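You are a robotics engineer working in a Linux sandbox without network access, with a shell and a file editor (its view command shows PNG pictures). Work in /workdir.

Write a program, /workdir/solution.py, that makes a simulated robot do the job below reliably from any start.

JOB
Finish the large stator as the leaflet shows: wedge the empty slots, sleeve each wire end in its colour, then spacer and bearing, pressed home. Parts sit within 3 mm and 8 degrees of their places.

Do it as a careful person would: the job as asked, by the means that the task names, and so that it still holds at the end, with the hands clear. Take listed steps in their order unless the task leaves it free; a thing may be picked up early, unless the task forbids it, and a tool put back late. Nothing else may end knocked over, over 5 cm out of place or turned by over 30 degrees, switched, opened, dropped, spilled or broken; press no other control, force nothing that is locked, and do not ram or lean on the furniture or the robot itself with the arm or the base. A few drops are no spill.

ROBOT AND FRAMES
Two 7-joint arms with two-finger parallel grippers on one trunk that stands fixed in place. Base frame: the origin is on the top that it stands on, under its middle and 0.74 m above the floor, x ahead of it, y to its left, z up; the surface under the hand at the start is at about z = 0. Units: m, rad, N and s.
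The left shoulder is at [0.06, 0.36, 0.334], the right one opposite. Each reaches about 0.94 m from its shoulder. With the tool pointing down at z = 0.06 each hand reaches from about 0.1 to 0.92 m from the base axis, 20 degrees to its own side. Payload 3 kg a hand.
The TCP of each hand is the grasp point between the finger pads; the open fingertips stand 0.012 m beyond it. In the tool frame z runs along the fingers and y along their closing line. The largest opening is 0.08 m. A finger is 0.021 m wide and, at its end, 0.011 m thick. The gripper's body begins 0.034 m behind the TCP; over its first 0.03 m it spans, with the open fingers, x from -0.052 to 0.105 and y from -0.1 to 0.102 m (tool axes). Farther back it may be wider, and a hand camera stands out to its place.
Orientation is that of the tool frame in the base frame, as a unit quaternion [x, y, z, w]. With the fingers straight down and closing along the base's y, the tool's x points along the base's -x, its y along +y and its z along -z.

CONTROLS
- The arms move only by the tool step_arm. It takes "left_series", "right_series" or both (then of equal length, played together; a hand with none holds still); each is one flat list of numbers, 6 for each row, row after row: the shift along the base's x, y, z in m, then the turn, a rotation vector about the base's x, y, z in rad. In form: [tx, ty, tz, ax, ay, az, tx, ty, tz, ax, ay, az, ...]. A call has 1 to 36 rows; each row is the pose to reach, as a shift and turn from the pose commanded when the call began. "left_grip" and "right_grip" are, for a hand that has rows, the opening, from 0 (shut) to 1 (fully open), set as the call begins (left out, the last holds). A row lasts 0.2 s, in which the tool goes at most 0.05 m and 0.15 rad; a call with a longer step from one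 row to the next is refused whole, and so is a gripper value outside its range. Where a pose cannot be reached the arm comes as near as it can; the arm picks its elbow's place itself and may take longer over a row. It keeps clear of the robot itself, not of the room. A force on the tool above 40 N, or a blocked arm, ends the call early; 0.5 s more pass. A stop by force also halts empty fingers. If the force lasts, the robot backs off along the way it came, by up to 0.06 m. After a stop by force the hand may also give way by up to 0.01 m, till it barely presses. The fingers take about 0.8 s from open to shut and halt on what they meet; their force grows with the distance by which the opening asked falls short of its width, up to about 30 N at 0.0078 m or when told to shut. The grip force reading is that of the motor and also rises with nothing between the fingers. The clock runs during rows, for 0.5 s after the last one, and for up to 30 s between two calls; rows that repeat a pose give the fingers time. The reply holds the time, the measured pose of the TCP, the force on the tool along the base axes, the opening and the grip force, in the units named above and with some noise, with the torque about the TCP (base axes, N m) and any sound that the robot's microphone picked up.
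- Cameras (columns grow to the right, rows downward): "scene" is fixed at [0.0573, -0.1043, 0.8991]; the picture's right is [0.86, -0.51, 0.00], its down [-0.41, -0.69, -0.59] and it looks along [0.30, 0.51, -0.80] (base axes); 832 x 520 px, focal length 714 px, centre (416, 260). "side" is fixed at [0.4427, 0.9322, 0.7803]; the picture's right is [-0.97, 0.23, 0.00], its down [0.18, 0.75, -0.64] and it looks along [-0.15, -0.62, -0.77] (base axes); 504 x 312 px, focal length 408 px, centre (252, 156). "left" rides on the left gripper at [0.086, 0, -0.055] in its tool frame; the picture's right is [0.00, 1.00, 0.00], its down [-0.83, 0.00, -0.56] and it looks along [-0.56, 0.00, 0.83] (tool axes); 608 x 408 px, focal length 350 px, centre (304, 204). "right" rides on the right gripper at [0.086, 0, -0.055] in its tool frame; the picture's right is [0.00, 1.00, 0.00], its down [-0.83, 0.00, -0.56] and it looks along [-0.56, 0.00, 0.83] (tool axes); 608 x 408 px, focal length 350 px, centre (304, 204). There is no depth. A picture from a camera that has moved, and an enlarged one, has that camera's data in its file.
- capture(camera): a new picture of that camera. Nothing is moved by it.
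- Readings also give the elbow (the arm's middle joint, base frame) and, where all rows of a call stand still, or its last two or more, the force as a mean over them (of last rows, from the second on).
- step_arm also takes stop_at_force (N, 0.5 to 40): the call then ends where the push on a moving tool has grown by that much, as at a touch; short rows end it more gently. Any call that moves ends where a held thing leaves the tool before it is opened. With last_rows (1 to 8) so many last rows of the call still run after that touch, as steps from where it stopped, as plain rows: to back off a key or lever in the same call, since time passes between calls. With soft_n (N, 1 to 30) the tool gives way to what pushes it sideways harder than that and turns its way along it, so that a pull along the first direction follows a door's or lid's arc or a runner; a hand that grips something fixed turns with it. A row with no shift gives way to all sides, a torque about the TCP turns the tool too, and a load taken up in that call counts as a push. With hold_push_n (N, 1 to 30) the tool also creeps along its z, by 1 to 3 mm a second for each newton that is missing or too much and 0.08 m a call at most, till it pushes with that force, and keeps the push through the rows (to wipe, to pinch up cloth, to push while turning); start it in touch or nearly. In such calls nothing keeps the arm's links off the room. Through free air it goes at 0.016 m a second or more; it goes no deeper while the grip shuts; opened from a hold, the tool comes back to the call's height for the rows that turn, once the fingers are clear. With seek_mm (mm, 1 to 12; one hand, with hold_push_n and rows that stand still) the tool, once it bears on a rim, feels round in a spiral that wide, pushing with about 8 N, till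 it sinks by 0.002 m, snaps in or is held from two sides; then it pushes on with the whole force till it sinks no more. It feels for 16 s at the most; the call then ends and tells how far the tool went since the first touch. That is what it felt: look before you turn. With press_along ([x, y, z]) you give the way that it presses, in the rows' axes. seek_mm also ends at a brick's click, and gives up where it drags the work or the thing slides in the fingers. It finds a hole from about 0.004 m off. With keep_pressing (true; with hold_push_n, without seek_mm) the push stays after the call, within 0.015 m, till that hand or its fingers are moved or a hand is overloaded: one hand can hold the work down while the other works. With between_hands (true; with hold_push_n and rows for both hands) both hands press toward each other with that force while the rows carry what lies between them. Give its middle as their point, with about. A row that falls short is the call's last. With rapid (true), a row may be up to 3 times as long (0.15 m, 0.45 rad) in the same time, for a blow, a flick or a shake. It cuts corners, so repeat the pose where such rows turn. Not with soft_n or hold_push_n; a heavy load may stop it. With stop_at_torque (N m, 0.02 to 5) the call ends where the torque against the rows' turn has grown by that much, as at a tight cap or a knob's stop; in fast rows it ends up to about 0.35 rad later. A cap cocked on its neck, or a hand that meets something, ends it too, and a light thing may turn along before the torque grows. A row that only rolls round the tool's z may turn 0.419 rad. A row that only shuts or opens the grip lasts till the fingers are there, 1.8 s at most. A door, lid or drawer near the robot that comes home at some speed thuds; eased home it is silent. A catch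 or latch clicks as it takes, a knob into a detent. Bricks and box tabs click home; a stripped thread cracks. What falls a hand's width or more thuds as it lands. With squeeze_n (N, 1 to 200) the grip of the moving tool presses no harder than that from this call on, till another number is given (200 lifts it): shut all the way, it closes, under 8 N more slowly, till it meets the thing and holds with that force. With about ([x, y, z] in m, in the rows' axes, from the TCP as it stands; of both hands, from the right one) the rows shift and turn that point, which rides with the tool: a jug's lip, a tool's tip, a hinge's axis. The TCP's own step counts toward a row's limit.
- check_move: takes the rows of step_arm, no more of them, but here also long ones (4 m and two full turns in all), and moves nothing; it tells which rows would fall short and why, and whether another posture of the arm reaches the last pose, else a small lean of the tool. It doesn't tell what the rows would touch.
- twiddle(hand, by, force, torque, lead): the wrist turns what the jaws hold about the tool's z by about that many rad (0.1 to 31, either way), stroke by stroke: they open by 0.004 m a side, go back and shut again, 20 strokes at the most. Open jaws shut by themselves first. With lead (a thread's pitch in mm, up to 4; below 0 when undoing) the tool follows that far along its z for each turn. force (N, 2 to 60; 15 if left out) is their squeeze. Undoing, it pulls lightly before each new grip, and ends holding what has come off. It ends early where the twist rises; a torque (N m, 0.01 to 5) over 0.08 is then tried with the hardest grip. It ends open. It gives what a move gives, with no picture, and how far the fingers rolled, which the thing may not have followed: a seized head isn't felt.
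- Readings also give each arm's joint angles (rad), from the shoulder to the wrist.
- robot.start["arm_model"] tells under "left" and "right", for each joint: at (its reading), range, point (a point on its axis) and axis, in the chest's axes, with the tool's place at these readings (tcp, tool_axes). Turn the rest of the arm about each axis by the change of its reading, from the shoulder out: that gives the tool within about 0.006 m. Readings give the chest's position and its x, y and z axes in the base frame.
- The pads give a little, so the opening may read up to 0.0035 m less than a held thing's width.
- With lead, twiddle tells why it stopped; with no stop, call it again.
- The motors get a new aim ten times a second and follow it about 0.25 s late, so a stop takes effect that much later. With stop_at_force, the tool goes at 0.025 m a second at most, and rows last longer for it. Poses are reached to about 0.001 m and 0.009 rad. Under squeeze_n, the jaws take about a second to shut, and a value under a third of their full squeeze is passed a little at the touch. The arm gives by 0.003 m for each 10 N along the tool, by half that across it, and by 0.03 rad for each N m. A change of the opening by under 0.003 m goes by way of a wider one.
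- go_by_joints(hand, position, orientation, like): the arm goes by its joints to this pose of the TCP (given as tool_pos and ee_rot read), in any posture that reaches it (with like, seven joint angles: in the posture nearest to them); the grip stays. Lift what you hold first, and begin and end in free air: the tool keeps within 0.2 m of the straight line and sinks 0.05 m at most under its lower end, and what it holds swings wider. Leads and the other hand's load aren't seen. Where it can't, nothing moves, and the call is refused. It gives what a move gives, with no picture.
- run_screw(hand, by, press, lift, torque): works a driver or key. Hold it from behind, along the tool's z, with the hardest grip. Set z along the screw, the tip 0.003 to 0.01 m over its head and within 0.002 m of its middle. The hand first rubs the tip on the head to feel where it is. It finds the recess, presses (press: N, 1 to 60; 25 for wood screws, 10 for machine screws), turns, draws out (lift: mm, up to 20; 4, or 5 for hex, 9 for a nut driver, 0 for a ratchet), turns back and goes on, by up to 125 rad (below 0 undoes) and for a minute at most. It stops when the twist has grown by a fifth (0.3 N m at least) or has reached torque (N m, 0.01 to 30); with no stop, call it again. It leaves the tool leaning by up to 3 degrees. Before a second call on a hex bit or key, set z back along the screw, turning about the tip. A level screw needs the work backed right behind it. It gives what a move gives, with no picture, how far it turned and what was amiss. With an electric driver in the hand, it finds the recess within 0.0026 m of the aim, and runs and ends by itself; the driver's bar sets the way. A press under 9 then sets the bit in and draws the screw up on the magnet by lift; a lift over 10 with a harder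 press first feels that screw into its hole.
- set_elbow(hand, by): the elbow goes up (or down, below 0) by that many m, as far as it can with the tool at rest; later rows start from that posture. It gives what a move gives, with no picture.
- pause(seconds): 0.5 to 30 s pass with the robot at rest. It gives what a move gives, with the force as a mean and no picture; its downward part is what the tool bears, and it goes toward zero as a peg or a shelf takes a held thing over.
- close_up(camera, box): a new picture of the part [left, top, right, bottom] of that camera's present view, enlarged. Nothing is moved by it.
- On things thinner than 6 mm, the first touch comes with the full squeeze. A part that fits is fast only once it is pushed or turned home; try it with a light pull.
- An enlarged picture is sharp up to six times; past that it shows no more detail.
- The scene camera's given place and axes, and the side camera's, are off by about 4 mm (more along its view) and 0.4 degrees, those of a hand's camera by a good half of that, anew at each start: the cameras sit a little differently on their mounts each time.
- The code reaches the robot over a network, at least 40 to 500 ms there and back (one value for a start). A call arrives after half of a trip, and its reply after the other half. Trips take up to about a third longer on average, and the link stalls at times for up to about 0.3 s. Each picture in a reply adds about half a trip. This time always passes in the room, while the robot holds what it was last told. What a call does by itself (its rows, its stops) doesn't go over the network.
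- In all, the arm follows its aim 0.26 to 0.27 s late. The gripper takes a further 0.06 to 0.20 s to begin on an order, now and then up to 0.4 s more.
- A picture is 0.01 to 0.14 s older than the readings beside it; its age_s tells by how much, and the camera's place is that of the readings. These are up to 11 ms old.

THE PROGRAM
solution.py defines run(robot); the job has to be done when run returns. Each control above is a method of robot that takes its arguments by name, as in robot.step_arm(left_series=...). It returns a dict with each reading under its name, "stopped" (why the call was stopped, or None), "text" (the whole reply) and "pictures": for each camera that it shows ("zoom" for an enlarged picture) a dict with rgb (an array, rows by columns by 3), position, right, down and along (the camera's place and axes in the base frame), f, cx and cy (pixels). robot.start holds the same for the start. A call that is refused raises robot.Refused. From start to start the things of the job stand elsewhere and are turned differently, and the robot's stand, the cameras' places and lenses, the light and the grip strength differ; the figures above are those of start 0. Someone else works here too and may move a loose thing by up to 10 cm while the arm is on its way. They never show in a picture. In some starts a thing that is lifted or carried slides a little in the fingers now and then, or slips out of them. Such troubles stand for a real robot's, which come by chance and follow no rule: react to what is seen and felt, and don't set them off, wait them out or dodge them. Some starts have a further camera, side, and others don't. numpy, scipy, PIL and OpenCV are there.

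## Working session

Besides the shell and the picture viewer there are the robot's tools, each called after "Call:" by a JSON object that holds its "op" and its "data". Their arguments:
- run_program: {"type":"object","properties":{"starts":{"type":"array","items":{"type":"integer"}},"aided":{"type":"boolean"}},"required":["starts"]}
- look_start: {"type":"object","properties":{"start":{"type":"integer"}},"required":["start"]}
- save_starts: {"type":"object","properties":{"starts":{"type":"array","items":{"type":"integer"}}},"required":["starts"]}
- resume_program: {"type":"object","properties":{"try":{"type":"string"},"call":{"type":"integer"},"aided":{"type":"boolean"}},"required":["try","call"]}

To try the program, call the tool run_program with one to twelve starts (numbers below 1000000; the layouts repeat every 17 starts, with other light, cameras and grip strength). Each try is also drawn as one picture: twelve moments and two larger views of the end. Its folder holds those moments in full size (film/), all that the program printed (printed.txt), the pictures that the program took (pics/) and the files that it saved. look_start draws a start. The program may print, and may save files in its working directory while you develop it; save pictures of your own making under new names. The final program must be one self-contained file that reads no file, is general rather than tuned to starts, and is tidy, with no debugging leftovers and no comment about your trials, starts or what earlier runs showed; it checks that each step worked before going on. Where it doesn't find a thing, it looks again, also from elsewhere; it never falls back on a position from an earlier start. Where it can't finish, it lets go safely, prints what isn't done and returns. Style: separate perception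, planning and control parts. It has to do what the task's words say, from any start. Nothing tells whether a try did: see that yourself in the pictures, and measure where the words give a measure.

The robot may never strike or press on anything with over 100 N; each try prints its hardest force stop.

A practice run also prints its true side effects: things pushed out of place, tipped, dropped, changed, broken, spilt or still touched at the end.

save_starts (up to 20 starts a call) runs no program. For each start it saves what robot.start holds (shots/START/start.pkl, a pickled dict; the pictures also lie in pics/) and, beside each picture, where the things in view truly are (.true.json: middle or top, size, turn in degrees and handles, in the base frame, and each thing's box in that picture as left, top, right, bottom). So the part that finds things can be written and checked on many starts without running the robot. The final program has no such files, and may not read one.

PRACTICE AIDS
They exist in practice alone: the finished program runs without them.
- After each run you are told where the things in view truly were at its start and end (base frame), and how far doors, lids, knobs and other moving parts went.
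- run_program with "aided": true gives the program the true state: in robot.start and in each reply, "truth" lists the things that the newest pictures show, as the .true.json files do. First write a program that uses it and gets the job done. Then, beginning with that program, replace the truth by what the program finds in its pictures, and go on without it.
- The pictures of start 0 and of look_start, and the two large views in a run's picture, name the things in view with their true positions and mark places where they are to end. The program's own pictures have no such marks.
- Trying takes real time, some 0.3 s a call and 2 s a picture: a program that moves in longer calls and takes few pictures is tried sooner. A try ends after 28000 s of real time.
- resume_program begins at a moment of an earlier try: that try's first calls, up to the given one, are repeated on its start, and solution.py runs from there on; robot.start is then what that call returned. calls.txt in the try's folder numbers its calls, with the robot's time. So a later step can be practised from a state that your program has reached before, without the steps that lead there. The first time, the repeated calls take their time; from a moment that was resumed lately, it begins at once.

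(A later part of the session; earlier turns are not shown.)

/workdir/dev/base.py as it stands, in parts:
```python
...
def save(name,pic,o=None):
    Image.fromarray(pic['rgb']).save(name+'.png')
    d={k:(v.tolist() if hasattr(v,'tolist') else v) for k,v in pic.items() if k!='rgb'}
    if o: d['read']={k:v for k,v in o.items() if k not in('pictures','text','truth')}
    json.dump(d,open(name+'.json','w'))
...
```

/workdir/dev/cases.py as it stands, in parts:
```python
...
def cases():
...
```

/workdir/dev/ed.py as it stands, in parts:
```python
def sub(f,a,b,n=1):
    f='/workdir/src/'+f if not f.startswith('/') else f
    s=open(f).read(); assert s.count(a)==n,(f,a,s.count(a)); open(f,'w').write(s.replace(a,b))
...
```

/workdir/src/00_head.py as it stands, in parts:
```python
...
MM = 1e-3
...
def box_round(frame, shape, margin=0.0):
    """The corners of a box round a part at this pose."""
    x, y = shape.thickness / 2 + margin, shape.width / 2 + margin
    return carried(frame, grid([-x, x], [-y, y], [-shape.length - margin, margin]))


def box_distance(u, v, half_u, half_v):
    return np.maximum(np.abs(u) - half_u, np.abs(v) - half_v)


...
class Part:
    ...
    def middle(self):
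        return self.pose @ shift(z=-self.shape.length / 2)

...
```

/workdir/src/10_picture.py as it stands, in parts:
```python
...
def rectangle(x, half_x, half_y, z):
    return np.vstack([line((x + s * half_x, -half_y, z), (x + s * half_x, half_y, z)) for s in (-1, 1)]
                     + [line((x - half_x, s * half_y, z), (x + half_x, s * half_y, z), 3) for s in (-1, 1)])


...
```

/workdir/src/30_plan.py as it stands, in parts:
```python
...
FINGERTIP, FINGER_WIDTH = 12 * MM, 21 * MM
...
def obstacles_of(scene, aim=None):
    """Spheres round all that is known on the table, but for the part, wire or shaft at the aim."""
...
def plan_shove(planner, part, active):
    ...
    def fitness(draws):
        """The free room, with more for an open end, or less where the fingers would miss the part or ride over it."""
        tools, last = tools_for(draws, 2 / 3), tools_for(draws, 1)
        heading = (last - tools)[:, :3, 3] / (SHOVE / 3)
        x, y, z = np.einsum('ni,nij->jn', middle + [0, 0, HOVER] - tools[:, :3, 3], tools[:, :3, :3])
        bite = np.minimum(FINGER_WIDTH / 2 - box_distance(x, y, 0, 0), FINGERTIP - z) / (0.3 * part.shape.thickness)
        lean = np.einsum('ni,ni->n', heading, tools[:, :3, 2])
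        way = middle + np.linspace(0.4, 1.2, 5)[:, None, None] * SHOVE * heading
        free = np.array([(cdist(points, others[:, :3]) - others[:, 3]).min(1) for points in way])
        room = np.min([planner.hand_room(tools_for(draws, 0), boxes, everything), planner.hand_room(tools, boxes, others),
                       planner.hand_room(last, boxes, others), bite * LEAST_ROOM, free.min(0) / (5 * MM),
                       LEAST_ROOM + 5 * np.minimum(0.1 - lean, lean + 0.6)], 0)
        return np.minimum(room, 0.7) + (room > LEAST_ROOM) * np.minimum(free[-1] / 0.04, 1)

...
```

```bash
cd /workdir; cat src/40_control.py src/90_debug.py; cat dev/cases.py dev/t_shove.py dev/b.sh dev/final.sh dev/lf.sh dev/two.sh
```

```text
# ==========================================================================
# Control: one arm with its gripper and camera
# ==========================================================================

GUARD = 8.0      # a way down ends at this force


def floats(values):
    return [float(value) for value in np.ravel(values)]


class Arm:
    def __init__(self, robot, hand, planner):
        self.robot, self.hand, self.planner = robot, hand, planner
        self.reply = robot.start
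        self.aim = self.pose
        self.load, self.gripped = None, 0.0      # the held part's corners in the tool frame, and the opening on it
        self.mount, self.cast = None, np.zeros(2)
        self.heard_snap = False
        self.view = robot.start['pictures'][hand]
        self.view_size = np.array(self.view['rgb'].shape[1::-1])
        self.camera = np.linalg.inv(pose(self.pose[:3, 3], planner.chains[hand].tool[:3, :3])) @ camera_pose(self.view)

    def reading(self, name):
        return np.array(self.reply[f'{self.hand}_{name}'])

    @property
    def pose(self):
        return pose(self.reading('tool_pos'), Rotation.from_quat(self.reading('ee_rot')).as_matrix())

    @property
    def posture(self):
        return self.reading('joint angles')

    @property
    def width(self):
        return float(self.reading('width'))

    def note(self, reply, goal):
        """Take in the reply to a move towards the goal.  Returns why it stopped early, or None."""
        self.reply = reply
        self.planner.postures[self.hand] = self.posture
        stopped = reply['stopped'] or ('out of reach' if 'out of reach' in reply['text'] else None)
        self.aim = self.pose if stopped else goal
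        self.heard_snap |= 'snap' in reply['text']
        if 'heard' in reply['text']: log('  HEARD',reply['text'][reply['text'].index('heard'):][:60].replace('\n',' '),'t',reply['time']) #DBG
        if stopped and 'changed' not in stopped: log('  STOP',stopped,self.pose[:3,3],goal[:3,3]) #DBG
        if self.load is not None and (self.width < self.gripped / 2 or 'left the tool' in reply['text']):
            self.load = None
            raise Slip('the part slipped out of the fingers')
        return stopped

    def travel(self, posture, goal=None):
        """Go through free air to this posture, or to the tool pose that it stands for."""
        boxes = hand_boxes(self.width, self.load)
        route = self.planner.route(self.hand, self.posture, posture, boxes)
        if route is None and self.aim[2, 3] < TRAVEL_HEIGHT - MM:      # there may be one from higher up
            log('  rising for a route') #DBG
            self.rise(TRAVEL_HEIGHT)
            route = self.planner.route(self.hand, self.posture, posture, boxes)
        if route is None:
            log('  no route',self.hand,self.posture.tolist(),posture.round(3).tolist()) #DBG
            raise Setback('there is no clear way for the arm')
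        for stop in route:
            self.planner.trails[self.hand].append(self.posture)
            self.hop(stop, goal if stop is route[-1] else None)

    def hop(self, posture, goal=None):
        """Go straight to a posture by the joints.

        Close to the robot's own body that is refused: such a hop is halved, and its last bit goes by rows.
        """
        tool = self.planner.chains[self.hand].forward(posture[None])[0][0] if goal is None else goal
        try:
            stopped = self.note(self.robot.go_by_joints(
                hand=self.hand, position=floats(tool[:3, 3]), like=floats(posture),
                orientation=floats(Rotation.from_matrix(tool[:3, :3]).as_quat())), tool)
        except self.robot.Refused:
            log('  refused',self.posture,posture) #DBG
            if np.abs(posture - self.posture).max() > 0.4 and np.linalg.norm(tool - self.aim) > 0.15:
                self.hop((self.posture + posture) / 2)
                return self.hop(posture, goal)
            stopped = self.move(tool) if self.reaches(tool) else 'out of reach'
        if np.abs(self.posture-posture).max()>.15: log('  other posture',self.posture,posture) #DBG
        if stopped:
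            raise Setback(f'the arm did not get there ({stopped})')

    def rows(self, goal, step):
        """Rows of step_arm for a straight line from the commanded pose to the goal."""
        move, twist = goal[:3, 3] - self.aim[:3, 3], rotation_between(self.aim, goal)
        count = int(np.clip(np.ceil(max(np.linalg.norm(move) / step, np.linalg.norm(twist) / 0.1)), 1, 33))
        return np.linspace(0, 1, count + 1)[1:, None] * np.r_[move, twist]

    def reaches(self, goal):
        reply = self.robot.check_move(**{f'{self.hand}_series': floats(self.rows(goal, 0.02))})
        if reply.get(f'{self.hand} hand would fall short'): log('  short',self.pose[:3,3],goal[:3,3],self.posture,reply['text']) #DBG
        return not reply.get(f'{self.hand} hand would fall short')

    def move(self, goal, step=0.02, rest=0, opening=None, force=None):
        """Move in a straight line, then rest for some rows.  Returns why it stopped early, or None."""
        rows = self.rows(goal, step)
        order = {f'{self.hand}_series': floats(np.vstack([rows] + [rows[-1]] * rest))}
        if opening is not None:
            order[f'{self.hand}_grip'] = float(min(opening / FULL_OPENING, 1))
        if force is not None:
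            order['stop_at_force'] = force
        return self.note(self.robot.step_arm(**order), goal)

    def glide(self, goal):
        """Move through what should be free air, feeling for things in the way, and come to rest."""
        stopped = self.move(goal, 5 * MM, rest=2, force=GUARD)
        if stopped:
            raise Setback(f'something is in the way ({stopped})')

    def rise(self, height):
        """Go straight up to this height, slowly at first."""
        for z, step in ((min(self.aim[2, 3] + 25 * MM, height), 5 * MM), (height, 0.02)):
            if z > self.aim[2, 3] + MM:
                self.move(shift(z=z - self.aim[2, 3]) @ self.aim, step)

    def grip(self, opening):
        """Set the fingers to this opening and wait till all is at rest.  A jolt halts them: then they try again."""
        if self.move(self.aim, rest=1, opening=opening):
            self.move(self.aim, rest=1, opening=opening)

    def let_go(self, opening):
        self.load = None
        self.grip(opening)

    def picture(self, data):
        """A picture from the hand's camera.  Its place is reckoned from the tool's reading, so that the two agree."""
        position = self.pose[:3, 3] + camera_pose(data)[:3, :3] @ self.camera[:3, :3].T @ self.camera[:3, 3]
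        p=Picture(dict(data, position=position), np.eye(4) if self.mount is None else self.mount, self.cast); p.raw=camera_pose(data); return p #DBG
        return Picture(dict(data, position=position), np.eye(4) if self.mount is None else self.mount, self.cast)

    def close_up(self, corner, size):
        box = np.round(np.r_[corner, corner + size]).astype(int).tolist()
        self.last=self.robot.close_up(camera=self.hand, box=box); return self.last['pictures']['zoom'] #DBG
        return self.robot.close_up(camera=self.hand, box=box)['pictures']['zoom']

    def look(self, points):
        """A picture enlarged as far as it still holds these points."""
        local = carried(np.linalg.inv(self.pose @ self.camera), np.array(points))
        pixels = [self.view['cx'], self.view['cy']] + self.view['f'] * local[:, :2] / np.maximum(local[:, 2:], 0.01)
        size = self.view_size * np.clip((np.ptp(pixels, axis=0) / self.view_size).max(), 0.2, 1)
        middle = (pixels.min(0) + pixels.max(0)) / 2
        return self.picture(self.close_up(np.clip(middle - size / 2, 0, self.view_size - size), size))

    def overview(self):
        """The camera's whole view at twice its size, from four enlarged quarters."""
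        half = self.view_size // 2
        quarters = [[self.close_up(half * (column, row), half) for column in (0, 1)] for row in (0, 1)]
        rgb = np.vstack([np.hstack([quarter['rgb'] for quarter in row]) for row in quarters])
        picture = self.picture(dict(quarters[0][0], rgb=rgb))
        picture.balance()
        self.cast = picture.cast
        return picture




from PIL import Image as _Image
_count=[0]
np.set_printoptions(suppress=True,precision=3,linewidth=200,legacy='1.25')
def show(name,picture,edges):
    im=np.clip(picture.rgb,0,255).astype(np.uint8)
    for u in picture.project(edges[:,:3]): cv2.circle(im,tuple(int(v) for v in np.round(np.clip(u,-1e4,1e4)*8)),8,(0,255,0),-1,cv2.LINE_AA,3)
    _count[0]+=1; _Image.fromarray(im).save('d%03d_%s.jpg'%(_count[0],name),quality=90)
def log(*a):
    with open('log.txt','a') as f: print(*a,file=f)

def things_of(reply):
    T=reply.get('truth') or []
    return T.get('things',[]) if isinstance(T,dict) else T
def true_held(reply,frame,part):
    mid=carried(frame,np.array([0,0,-part.shape.length/2]))
    for t in things_of(reply):
        if part.shape.name in t['name'] and np.linalg.norm(mid-t['centre'])<.02 and 'rack' not in t['name']:
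            log('    TRUE-est',((t['centre']-mid)*1e3).round(1),'tilt',t.get('tilt'),'est tilt',round(np.arccos(min(1,frame[2,2]))/DEG,1))
def truth(robot,scene):
    for t in things_of(robot.capture(camera='scene')):
        if any(k in t['name'] for k in('wedge','sleeve','spacer','shielded','large stator')) and (t.get('tilt') or 'rack' in t['name']): log('    T',t['name'],t['centre'],t['yaw'],t['tilt'])
def log_plan(tag,seat,t,job):
    log(tag,seat,t.pick.hand,round(t.cost,2),'tilt',round(np.arcsin(t.pick.low[2,0])/DEG),round(np.arcsin(t.place.low[2,0])/DEG),'w',round(t.grip.width*1e3),'side' if t.grip.hover else '','t',job.arm.reply['time'])
DROPS={}
_rng=[None]
def maybe_drop(job,part):
    if DROPS.get(part.colour,0)<=0 or job.transfer.place.low[2,3]<.06: return
    if part.colour=='white' and job.tries[job.seat]>1: return
    DROPS[part.colour]-=1; HIDE.add(part.colour); job.withdraw()
    arm=job.arm
    if _rng[0] is None: _rng[0]=np.random.default_rng(int(abs(job.robot.start['pictures']['left']['rgb'].sum()))%100000)
    route=job.planner.route(arm.hand,arm.posture,job.transfer.place.posture,hand_boxes(arm.width,arm.load))
    f=_rng[0].uniform(.05,.8)*len(route)
    for stop in route[:int(f)]: arm.hop(stop)
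    arm.hop(arm.posture+(route[int(f)]-arm.posture)*(f%1))
    log('FORCED DROP',part.colour,arm.pose[:3,3])
    arm.let_go(.05); arm.grip(.05); truth(job.robot,job.scene)
    raise Slip('forced')
import pickle as _pickle, copy as _copy
def _plain(o):
    if isinstance(o,Picture): return dict(_kind='Picture',**dict(o.__dict__,rgb=np.round(o.rgb).clip(0,255).astype(np.uint8),tensors={}))
    if isinstance(o,Shape): return dict(_kind='Shape',name=o.name)
    if isinstance(o,(Part,Seat,Scene)): return dict(_kind=type(o).__name__,**{k:_plain(v) for k,v in o.__dict__.items()})
    if isinstance(o,list): return [_plain(v) for v in o]
    return o
def record(tag,reply,**kw):
    with open('r%03d_%s.pkl'%(_count[0]+1,tag),'wb') as f: _pickle.dump(dict({k:_plain(v) for k,v in kw.items()},truth=things_of(reply)),f)

HIDE=set()
def only_seats(keep):
    """keep: wedge angles in degrees and colours"""
    global order_seats,find_racks
    fs,fr,ins=order_seats,find_racks,Job.insert
    order_seats=lambda p,s:[x for k,x in enumerate(fs(p,s)) if (k if x.shape is WEDGE else x.colour) in keep]
    def racks(p,s):
        r,parts=fr(p,s); return r,[replace(x,colour='hidden') if x.colour in HIDE else x for x in parts]
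    find_racks=racks
    def insert(self,seat): ins(self,seat); HIDE.clear()
    Job.insert=insert
def stress():
    global run
    _run=run
    def run(robot):
        r=np.random.default_rng(int(robot.start['pictures']['scene']['rgb'].sum())%100000)
        c=str(r.choice(SLEEVE_COLOURS)); ring=str(r.choice(['brass','brass','steel']))
        DROPS.update({'white':1,c:1,ring:1}); only_seats({3,c,'brass',ring}); log('STRESS',DROPS)
        _run(robot)
def drop_survey():
    global run
    def run(robot):
        job=Job(robot); rng=np.random.default_rng(int(robot.start['pictures']['scene']['rgb'].sum())%100000)
        for arm in job.arms.values(): arm.rise(CLEAR_HEIGHT)
        job.survey(); scene=job.scene
        for seat in scene.seats:
            try:
                parts=[p for p in scene.parts if p.colour==seat.colour]
                t=plan_transfer(job.planner,parts,seat,job.arm.hand) if parts else None
                if t is None: continue
                job.take(t); arm=job.arm
                route=job.planner.route(arm.hand,arm.posture,t.place.posture,hand_boxes(arm.width,arm.load))
                if route is None: job.back_off(); continue
                way=np.array([arm.posture]+route); L=np.r_[0,np.cumsum(np.abs(np.diff(way,axis=0)).max(1))]; f=rng.uniform(0,1.05); f=min(f,.999)*L[-1]
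                k=np.searchsorted(L,f)-1
                for stop in route[:k]: arm.hop(stop)
                arm.hop(way[k]+(way[k+1]-way[k])*(f-L[k])/(L[k+1]-L[k]))
                log('DROP',seat.colour,round(f/L[-1],2),arm.pose[:3,3]); arm.let_go(.05)
            except (Setback,robot.Refused) as e:
                log('SETBACK',e); job.arm.load=None; job.withdraw()
        for picture in job.overviews():
            record('fallen',job.arm.last,picture=picture,scene=scene); show('fallen',picture,np.zeros((0,6)))
        pictures=job.pictures_of(job.stator_outline(),(0.21,0.21))
        record('onstator',job.arm.last,pictures=pictures,scene=scene)
exec(open('/workdir/dev/lib.py').read())
def cases():
    S=lambda n:globals()[n.upper()]
    for k in(0,1):
        for st,stator,leaflet,racks,seats,spots,first,(sh,colour,frame,leaning),t in pickle.load(open('/workdir/dev/cache%d.pkl'%k,'rb')):
            sc=Scene(stator,leaflet,list(racks),[],[Seat(S(a),b,c) for a,b,c in seats],list(spots)); part=Part(S(sh),colour,frame,leaning)
            order=[x.colour for x in sc.seats]; seat=[x for x in sc.seats if x.colour==colour][-1]
            later=set(order[order.index(colour)+1:])-{colour}
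            for x in sc.seats:
                if x.colour not in later and x is not seat: x.state='home'
            sc.parts=[p for p in (Part(S(a),b,c) for a,b,c in first) if p.colour in later and gap(p.middle,part.middle)>.012]+[part]
            pl=Planner(start(st%17),sc); pl.postures.update(left=np.array([0,-.7,0,2.5,0,1.2,0]),right=PARKED['right'])
            c=part.middle[:3,3]; rel=c-stator[:3,3]; ax=part.pose[:3,2]
            d='s%d %s rel%s r%.0f leaf%.0f tilt%d dir%.0f'%(st,colour,(rel*1e3).round().astype(int).tolist(),1e3*np.hypot(*rel[:2]),-1e3*carried(np.linalg.inv(leaflet),c)[0],t['tilt'],np.arctan2(ax[1],ax[0])/DEG%180)
            yield d,pl,sc,part,seat
exec(open('/workdir/dev/cases.py').read())
NONE=[3,6,23,25,27,32,35,45,49,52,53,54,59,66,67,76,106]
k=int(sys.argv[1])
for n,(d,pl,sc,part,seat) in enumerate(cases()):
    if n not in NONE[k::2]: continue
    t0=time.time(); p=plan_shove(pl,part,'left')
    if p is None: print(n,d,None,'%.0fs'%(time.time()-t0),flush=True); continue
    way=(p.place.low-p.pick.low)[:3,3]; t1=time.time()-t0
    part.pose=shift(*way*.9)@part.pose; part.pose=sc.laid_down(part,part.pose).pose; part.leaning=False
    print(n,d,p.pick.hand,'way',(way*1e3).round(),'tilt',round(np.arcsin(p.pick.low[2,0])/DEG),'%.0fs'%t1,'then',bool(plan_rough_picks(pl,'left',part)),flush=True)
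#!/bin/bash
# dev/b.sh [python lines appended]
cd /workdir; cat src/*.py > solution.py; for a in "$@"; do echo "$a" >> solution.py; done; python3 -m py_compile solution.py && echo built
#!/bin/bash
cd /workdir; cat src/[0-8]*.py | grep -v '#DBG' | python3 -c "import sys; print(sys.stdin.read().rstrip())" > solution.py; python3 -m py_compile solution.py && echo built final && wc -l solution.py
#!/bin/bash
# filtered full log: dev/lf.sh run [extra exclude]
grep -v -E "^  seat |^  stator |^collars|^stator score|^calibrate|^survey|lying\?|loose 1|T .* rack${2:+|$2}" /workdir/runs/$1/log.txt | sed 's/array//g; s/stopped in row/row/; s/the commanded pose.*one//; s/  */ /g; s/\[ /[/g; s/ ,/,/g; s/ \]/]/g' | cut -c1-${W:-170}
#!/bin/bash
# run a script on both CPUs with first arg 0/1
f=$1; shift
OMP_NUM_THREADS=1 timeout 570 python3 $f 0 "$@" > /tmp/t0.txt 2>&1 & OMP_NUM_THREADS=1 timeout 570 python3 $f 1 "$@" > /tmp/t1.txt 2>&1; wait; cat /tmp/t0.txt /tmp/t1.txt
```

```bash
cd /workdir; sed -n '/def spheres(self, postures)/,/^class Transfer/p' src/30_plan.py
```

```text
    def spheres(self, postures):
        """Spheres (centre and radius) round the arm from its shoulder to its elbow, and from there to its hand."""
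        tools, points, axes = self.forward(postures)

        def along(first, last, radius, count):
            centres = first[:, None] + np.linspace(0, 1, count)[:, None] * (last - first)[:, None]
            return np.concatenate([centres, np.full(centres.shape[:2] + (1,), radius)], 2)

        shoulder, elbow, wrist = points[:, 1], points[:, 3], points[:, 5]
        flange = tools[:, :3, 3] - 0.16 * tools[:, :3, 2]
        upper = [along(shoulder - 0.07 * axes[:, 1], shoulder + 0.07 * axes[:, 1], 0.062, 4),
                 along(shoulder, points[:, 2], 0.062, 6)]
        middle, beside = (elbow + 2 * wrist) / 3, 0.08 * axes[:, 5]
        lower = [along(elbow, middle, 0.062, 5), along(middle + 0.6 * beside, wrist + beside, 0.05, 3),
                 along(wrist, flange - 0.085 * tools[:, :3, 2], 0.056, 2),
                 along(flange, flange - 0.045 * tools[:, :3, 2], 0.048, 2)]
        return np.concatenate(upper, 1), np.concatenate(lower, 1)

    def foot(self):
        """Spheres round the arm's foot and column, with the distance that the robot keeps from them."""
        x, y, _ = self.points[0]
        return np.array([[x + dx, y, z, radius] for dx, z, radius in (
            (0, 0.0, 0.104), (0, 0.04, 0.104), (0, 0.08, 0.10), (0, 0.12, 0.094), (0, 0.16, 0.07), (0, 0.20, 0.07),
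            (0, 0.24, 0.07), (0, 0.28, 0.07), (-0.05, 0.02, 0.12), (-0.1, 0.02, 0.11))])


def spheres(points, radius, margin):
    """Obstacles are rows of a centre, a radius and the margin wished for round it."""
    points = np.asarray(points, float).reshape(-1, 3)
    return np.c_[points, np.broadcast_to(radius, len(points)), np.full(len(points), margin)]


def obstacles_of(scene, aim=None):
    """Spheres round all that is known on the table, but for the part, wire or shaft at the aim."""
    mast = [(-0.01 - 0.1 * z, 0, z) for z in np.arange(0.1, 0.8, 0.01)]
    groups = [spheres([(0.0, 0, z) for z in (0.0, 0.04, 0.08)], 0.055, 15 * MM),
              spheres(mast, np.linspace(0.04, 0.07, len(mast)), 15 * MM)]
    if scene.stator is None:
        return np.vstack(groups)
    posts = [spheres(carried(part.middle, grid([0.0], [0.0], span(part.shape.length / 2 - 2 * MM, 4 * MM))),
                     part.shape.width / 2, 12 * MM) for part in scene.parts if part.shape not in RINGS]
    posts += [spheres(carried(part.middle, arc((0, 0, 0), part.shape.width / 2 - 5 * MM, 8)[:, :3]), 6 * MM, 12 * MM)
              for part in scene.parts if part.shape in RINGS]
    for rack in scene.racks:
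        if not any(part.shape is WEDGE and gap(part.pose, rack) < RACK_LENGTH / 2 for part in scene.parts):
            posts += [spheres(carried(rack, grid([station], [0.0], PEG_TOP - np.arange(2, 12, 3) * MM)), 2 * MM, 7 * MM)
                      for station in RACK_STATIONS]
    for angle in WIRE_ANGLES:
        heights = np.arange(78, 115, 3) * MM
        sleeved = any(seat.shape is SLEEVE and seat.angle == angle and seat.state != 'empty' for seat in scene.seats)
        posts.append(spheres(carried(scene.stator @ turn(z=angle), grid([SLEEVE.radius], [0.0], heights)),
                             np.where(sleeved & (heights < SLEEVE.home), SLEEVE.width / 2, MM), 7 * MM))
    posts.append(spheres(carried(scene.stator, grid([0.0], [0.0], np.arange(81, 110, 4) * MM)), 6 * MM, 7 * MM))
    groups += [post for post in posts
               if aim is None or np.linalg.norm(post[:, :2].mean(0) - aim[:2, 3]) > 5 * MM]
    disc = grid(span(60 * MM, 6 * MM), span(60 * MM, 6 * MM), [WINDING_TOP - 4 * MM])
    groups.append(spheres(carried(scene.stator, disc[np.hypot(*disc[:, :2].T) < 56 * MM]), 4 * MM, 3 * MM))
    wall = np.vstack([arc((0, 0, z), STATOR_RADIUS - 6 * MM, 40)[:, :3] for z in np.arange(20, 61, 10) * MM])
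    groups.append(spheres(carried(scene.stator, wall), 7 * MM, 8 * MM))
    nest = grid(span(NEST_DEPTH / 2 - 6 * MM, 8.5 * MM), span(NEST_WIDTH / 2 - 6 * MM, 8.5 * MM), [NEST_TOP - 7 * MM])
    groups.append(spheres(carried(scene.stator, nest[np.hypot(*nest[:, :2].T) > 45 * MM]), 8 * MM, 4 * MM))
    for rack in scene.racks:
        board = grid(span(72 * MM, 9 * MM), span(14 * MM, 7 * MM), [RACK_TOP / 2])
        groups.append(spheres(carried(rack, board), RACK_TOP / 2 + MM, 4 * MM))
    if scene.leaflet is not None:
        y, rise = grid(span(LEAFLET_WIDTH / 2 + 0.015, 0.015), np.linspace(0, 1, 21)).T
        face = np.c_[rise * LEAFLET_LEAN + 16 * MM, y, rise * LEAFLET_HEIGHT - 8 * MM]
        groups.append(spheres(carried(scene.leaflet, face), 20 * MM, 16 * MM))
    return np.vstack(groups)


def room_round_boxes(tools, boxes, obstacles):
    """For each tool pose, the least distance of its boxes from an obstacle, in margins."""
    obstacles = np.broadcast_to(obstacles, (len(tools),) + obstacles.shape[-2:])
    local = ((obstacles[..., :3] - tools[:, None, :3, 3]) @ tools[:, :3, :3]).astype(np.float32)
    distance = np.inf
    for low, high in boxes.astype(np.float32):
        outside = local - np.clip(local, low, high)
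        distance = np.minimum(distance, np.einsum('ijk,ijk->ij', outside, outside))
    return ((np.sqrt(distance) - obstacles[..., 3]) / obstacles[..., 4]).min(1, initial=1.0)


@dataclass
class Stroke:
    """A way straight down to a pose: the pose above it, and the posture in which the arm starts there."""
    hand: str
    low: np.ndarray
    high: np.ndarray
    posture: np.ndarray
    cost: float
    index: int      # of its low pose among those asked for


def cheapest_first(plans):
    return sorted(plans, key=lambda plan: plan.cost)


class Planner:
    def __init__(self, start, scene):
        self.scene = scene
        self.chains = {hand: Chain(start, hand) for hand in HANDS}
        self.postures = {hand: np.array(start[f'{hand}_joint angles']) for hand in HANDS}
        self.trails = {hand: [] for hand in HANDS}      # the postures that each arm has been through
        self.failed = []
        self.feet = np.vstack([chain.foot() for chain in self.chains.values()])
        self.idle_arm = {hand: np.concatenate(self.chains[other].spheres(PARKED[other][None]), 1)[0]
                         for hand, other in zip(HANDS, HANDS[::-1])}

    def headroom(self, points):
        """How far these points are from the table, from unsearched things on it, and from the wall behind it."""
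        floor, wall = TALLEST, FARTHEST
        if self.scene.leaflet is not None:
            floor = TALLEST * (np.linalg.norm(points[..., :2] - self.scene.stator[:2, 3], axis=-1) > WORK_RADIUS + 0.1)
            wall = max(wall, self.scene.leaflet[0, 3] + LEAFLET_DEPTH - 20 * MM)
        return np.minimum(points[..., 2] - floor, wall - points[..., 0])

    def hand_room(self, tools, boxes, obstacles, least_margin=MM):
        """Free room round the hand, in margins up to 1, from the things, the arms' feet and the table."""
        obstacles = np.vstack([obstacles, spheres(self.feet[:, :3], self.feet[:, 3] - 2 * MM, 15 * MM)])
        obstacles[:, 4] = np.maximum(obstacles[:, 4], least_margin)
        obstacles = obstacles[cdist(obstacles[:, :3], tools[:, :3, 3]).min(1) - obstacles[:, 3] < 0.23]
        room = np.concatenate([room_round_boxes(tools[k:k + 200], boxes, obstacles) for k in range(0, len(tools), 200)])
        for k, box in enumerate(boxes):
            corners = grid(*box.T) @ tools[:, :3, :3].transpose(0, 2, 1) + tools[:, None, :3, 3]
            margin = max(least_margin, 12 * MM if k < len(HAND_BODY) else MM)
            room = np.minimum(room, self.headroom(corners).min(1) / margin)
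        return room

    def arm_room(self, hand, postures, obstacles):
        """Free room round the arm's links, and between its hand and its own upper arm or the other arm."""
        chain, margin = self.chains[hand], 30 * MM
        upper, lower = chain.spheres(postures)
        links = np.concatenate([upper[:, -2:], lower], 1)
        obstacles = np.vstack([obstacles[::5, :4], self.feet, self.idle_arm[hand] + [0, 0, 0, 25 * MM]])
        distance = (cdist(links[..., :3].reshape(-1, 3), obstacles[:, :3]) - obstacles[:, 3]).min(1)
        distance = np.minimum(distance.reshape(links.shape[:2]), self.headroom(links)) - links[..., 3]
        shoulder, wrist = upper[:, :7, None], lower[:, None, 4:] + [0, 0, 0, 15 * MM]
        own = np.linalg.norm(shoulder[..., :3] - wrist[..., :3], axis=-1) - shoulder[..., 3] - wrist[..., 3]
        arms = np.concatenate([upper, np.tile(self.idle_arm[hand] + [0, 0, 0, 15 * MM], (len(upper), 1, 1))], 1)
        arms = np.concatenate([arms, np.full(arms.shape[:2] + (1,), margin)], 2)
        return np.minimum(np.minimum(distance.min(1), own.min((1, 2))) / margin,
                          room_round_boxes(chain.forward(postures)[0], HAND_BODY, arms))

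    def strokes(self, hand, lows, opening, aim=None, shortest=SHORT_STROKE):
        """The best stroke down to each of these poses that has one, the best of all first."""
        chain, obstacles, lows = self.chains[hand], obstacles_of(self.scene, aim), np.array(lows)
        room = self.hand_room(lows, hand_boxes(opening), obstacles) if len(lows) else np.zeros(0)
        clear = np.flatnonzero(room > LEAST_ROOM)
        if not len(clear):
            return []
        seeds = chain.seeds(lows[clear])
        postures, index = seeds.reshape(-1, 7), np.repeat(clear, seeds.shape[1])
        room, slack, found = room[index], np.full(len(index), np.inf), {}
        for rise, onward in ((0.0, 0.0), (0.5, 0.0), (1.0, 0.0), (1.0, 0.5), (1.0, 1.0)):
            goals = lows[index]
            goals[:, 2, 3] += rise * shortest
            goals[:, 2, 3] += onward * np.maximum(TRAVEL_HEIGHT - goals[:, 2, 3], 0)
            before = postures
            postures, there = chain.inverse(goals, postures, 12 if rise else 40)
            there &= (np.abs(postures - before).max(1) < 0.7) | (rise == 0)
            if there.any():
                room[there] = np.minimum(room[there], self.arm_room(hand, postures[there], obstacles))
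            stretch = np.linalg.norm(chain.forward(postures)[1][:, 5] - chain.points[1], axis=1)
            slack = np.min([slack, chain.slack(postures).min(1), 8 * (0.72 - stretch)], 0)
            keep = there & (room > LEAST_ROOM)
            if not keep.any():
                break
            postures, goals, index, room, slack = (array[keep] for array in (postures, goals, index, room, slack))
            if rise == 1:
                costs = (4 * (1 - room) + 2 * np.clip(1 - slack / 0.25, 0, 1) ** 2 + 1.5 * (1 - onward)
                         + 0.4 * np.abs(postures[:, 2]) + np.maximum(np.abs(postures[:, 4]) - 1.2, 0)
                         + 0.05 * np.abs(postures - self.postures[hand]).sum(1)
                         + self.doubts(hand, lows[index], postures))
                for k, goal, posture, cost in zip(index, goals, postures, costs):
                    if k not in found or cost < found[k].cost:
                        found[k] = Stroke(hand, lows[k], goal, posture, cost, k)
        return cheapest_first(found.values())

    def doubts(self, hand, lows, postures):
        """The extra cost of strokes that are like those that have failed."""
        return sum(3.0 * (np.linalg.norm(lows[:, :3, 3] - stroke.low[:3, 3], axis=1) < 0.02)
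                   * (np.abs(postures - stroke.posture).max(1) < 0.5) for stroke in self.failed if stroke.hand == hand)

    def route(self, hand, start, goal, boxes):
        """Postures to go through, by straight lines in the joints, or None: the shortest way on a roadmap."""
        chain, obstacles = self.chains[hand], obstacles_of(self.scene)

        def rooms(postures):
            tools = chain.forward(postures)[0]
            hand_room = self.hand_room(tools, boxes, obstacles, 20 * MM)
            return hand_room, self.arm_room(hand, postures, obstacles), tools[:, 2, 3]

        ends = np.array([start, goal])
        end_hand, end_arm, _ = rooms(ends)

        def fit(postures):
            hand_room, arm_room, height = rooms(postures)
            wanted = (end_hand - 0.1 + 2 * cdist(postures, ends, 'chebyshev')).min(1)
            return (hand_room >= np.minimum(wanted, 0.95)) & (arm_room >= min(end_arm.min() - 0.1, 0.6)), height

        def clear(one, other):
            good, height = fit(np.linspace(one, other, int(np.abs(other - one).max() / 0.05) + 3))
            return good.all() and height.min() > min(height[0], height[-1]) - 0.03

        random = np.random.default_rng(0)
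        for count in (100, 0, 500):
            shares = np.clip(random.uniform(-0.5, 1.5, (count, 1)), 0, 1)
            scatter = random.normal(size=(count, 7)) * random.uniform(0.05, 0.6, (count, 1))
            nodes = start + shares * (goal - start) + scatter
            nodes = np.clip(np.vstack([FOLDED, *self.trails[hand][-8:], nodes]), chain.low + 0.03, chain.high - 0.03)
            way = shortest_way(np.vstack([ends, nodes[fit(nodes)[0]]]), clear)
            if way:
                return way
        return None


def shortest_way(nodes, clear):
    """The shortest way from the first node to the second, or None.  Its legs are checked as they are needed."""
    lengths, checked = cdist(nodes, nodes) + 0.5, set()
    for _ in range(40 + len(nodes) // 2):
        before, path = dijkstra(lengths, indices=1, return_predecessors=True)[1], [0]
        if before[0] < 0:
            break
        while path[-1] != 1:
            path.append(before[path[-1]])
        for leg in zip(path, path[1:]):
            if leg not in checked and not clear(*nodes[list(leg)]):
                lengths[leg] = lengths[leg[::-1]] = 0
                break
            checked.add(leg)
        else:
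            return list(nodes[path[1:]])
    return None


@dataclass
class Grip:
    """How the tool holds a part."""
    held: np.ndarray      # the part's pose in the tool frame
    width: float
    opening: float        # of the fingers on their way to it
    hover: float          # over zero where the fingertips go down till they touch the ground
    cost: float


@dataclass
class Transfer:
```

```bash
cd /workdir; cat > /tmp/e1.py <<'EOF'
exec(open('/workdir/dev/ed.py').read())
sub('30_plan.py',"""        bite = np.minimum(FINGER_WIDTH / 2 - box_distance(x, y, 0, 0), FINGERTIP - z) / (0.3 * part.shape.thickness)
""","""        bite = 1 + np.minimum(FINGER_WIDTH / 2 - box_distance(x, y, 0, 0), FINGERTIP - z - MM) / part.shape.thickness
""")
EOF
cat dev/ed.py; cat dev/lib.py; python3 /tmp/e1.py; dev/two.sh dev/t_shove.py
```

```text
def sub(f,a,b,n=1):
    f='/workdir/src/'+f if not f.startswith('/') else f
    s=open(f).read(); assert s.count(a)==n,(f,a,s.count(a)); open(f,'w').write(s.replace(a,b))
def between(f,a,b,new):
    f='/workdir/src/'+f if not f.startswith('/') else f
    s=open(f).read(); assert s.count(a)==1,(f,a,s.count(a)); i=s.index(a); j=s.index(b,i+len(a)) if b else len(s); open(f,'w').write(s[:i]+new+s[j:])
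import sys,glob,json,time,pickle; sys.path.insert(0,'/workdir/dev')
for _f in sorted(glob.glob('/workdir/src/[0-8]*.py')): exec(compile(open(_f).read(),_f,'exec'))
from PIL import Image
from layouts import layout,start
from stitch import stitched
from mont import mont
np.set_printoptions(suppress=True,precision=3,linewidth=200,legacy='1.25')
def raw(f):
    d=json.load(open(f+'.json')); d['rgb']=np.array(Image.open(f+'.png').convert('RGB')); return d
def draw(pic,X,im=None,col=(0,255,0),r=1):
    if im is None: im=np.clip(pic.rgb,0,255).astype(np.uint8)
    for u in pic.project(X[:,:3]): cv2.circle(im,tuple(int(v) for v in np.round(np.clip(u,-1e4,1e4)*8)),int(8*r),col,-1,cv2.LINE_AA,3)
    return im
def zooms(run): return sorted(f[:-4] for f in glob.glob(f'/workdir/runs/{run}/pics/*_zoom.png'))
def over(run,k=0):
    Z=[raw(f) for f in zooms(run)[k:k+4]]; p=Picture(dict(Z[0],rgb=np.vstack([np.hstack([z['rgb'] for z in Z[:2]]),np.hstack([z['rgb'] for z in Z[2:]])]))); p.balance(); return p

log=print
def show(*a): pass
def record(*a,**k): pass
def _unplain(o):
    if isinstance(o,list): return [_unplain(v) for v in o]
    if isinstance(o,dict) and '_kind' in o:
        k=o['_kind']
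        if k=='Shape': return globals()[o['name'].upper()]
        r=object.__new__(globals()[k]); r.__dict__.update({a:_unplain(b) for a,b in o.items() if a!='_kind'})
        if k=='Picture': r.rgb=r.rgb.astype(np.float32)
        return r
    return o
def recs(pattern):
    for f in sorted(glob.glob('/workdir/runs/'+pattern+'.pkl')):
        yield f[14:-4],{k:_unplain(v) for k,v in pickle.load(open(f,'rb')).items()}
3 s0 black rel[180, -4, 3] r180 leaf3 tilt90 dir91 None 15s
23 s14 black rel[47, -100, 3] r110 leaf51 tilt90 dir152 None 16s
27 s14 white rel[31, 91, 2] r96 leaf52 tilt90 dir56 None 18s
35 s2 white rel[0, 20, 79] r20 leaf154 tilt0 dir12 left way [-29.  34.   0.] tilt -2 17s then True
49 s7 red rel[-46, 130, 3] r138 leaf153 tilt90 dir99 None 15s
53 s7 white rel[100, 84, 2] r131 leaf10 tilt90 dir82 None 16s
59 s1 black rel[60, -117, 3] r132 leaf80 tilt90 dir74 None 11s
67 s13 blue rel[32, -62, 9] r70 leaf108 tilt90 dir88 None 11s
106 s8 white rel[-27, 59, 8] r65 leaf204 tilt90 dir10 None 10s
6 s0 white rel[179, 39, 14] r183 leaf3 tilt134 dir173 None 16s
25 s14 white rel[-72, -15, 2] r73 leaf163 tilt90 dir13 None 16s
32 s2 black rel[50, -107, 3] r118 leaf114 tilt90 dir31 None 16s
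45 s4 white rel[-3, 14, 71] r14 leaf177 tilt90 dir42 None 16s
52 s7 white rel[84, -47, 2] r96 leaf32 tilt90 dir26 None 17s
54 s7 white rel[54, 90, 2] r105 leaf55 tilt90 dir127 None 15s
66 s13 yellow rel[13, -108, 3] r109 leaf124 tilt90 dir45 None 15s
76 s16 black rel[63, -50, 3] r80 leaf23 tilt90 dir96 None 13s
```

```bash
cd /workdir; cat > dev/t_map.py <<'EOF'
exec(open('/workdir/dev/cases.py').read())
NONE=[3,6,23,25,27,32,35,45,49,52,53,54,59,66,67,76,106]
ims=[]
for n,(d,pl,sc,part,seat) in enumerate(cases()):
    if n not in NONE: continue
    c=part.middle[:3,3]; im=np.full((330,330,3),255,np.uint8)
    P=lambda p:(int(165-(p[1]-c[1])*1500),int(165-(p[0]-c[0])*1500))
    ob=obstacles_of(sc,part.middle)
    for o in sorted(ob,key=lambda o:o[2]+o[3]):
        h=o[2]+o[3]
        if h<.13: cv2.circle(im,P(o),int(o[3]*1500),tuple([int(220-h*1500)]*3),-1)
    cv2.fillConvexPoly(im,cv2.convexHull(np.array([P(p) for p in box_round(part.pose,part.shape)])),(255,0,0))
    cv2.putText(im,'%d %s'%(n,d[:28]),(2,14),0,.45,(0,0,255)); cv2.rectangle(im,(0,0),(329,329),0); ims.append(im)
ims+=[ims[0]*0]*(18-len(ims))
Image.fromarray(np.vstack([np.hstack(ims[k:k+6]) for k in range(0,18,6)])).save('/tmp/map.png')
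EOF
python3 dev/t_map.py
```

```text
(no output)
```

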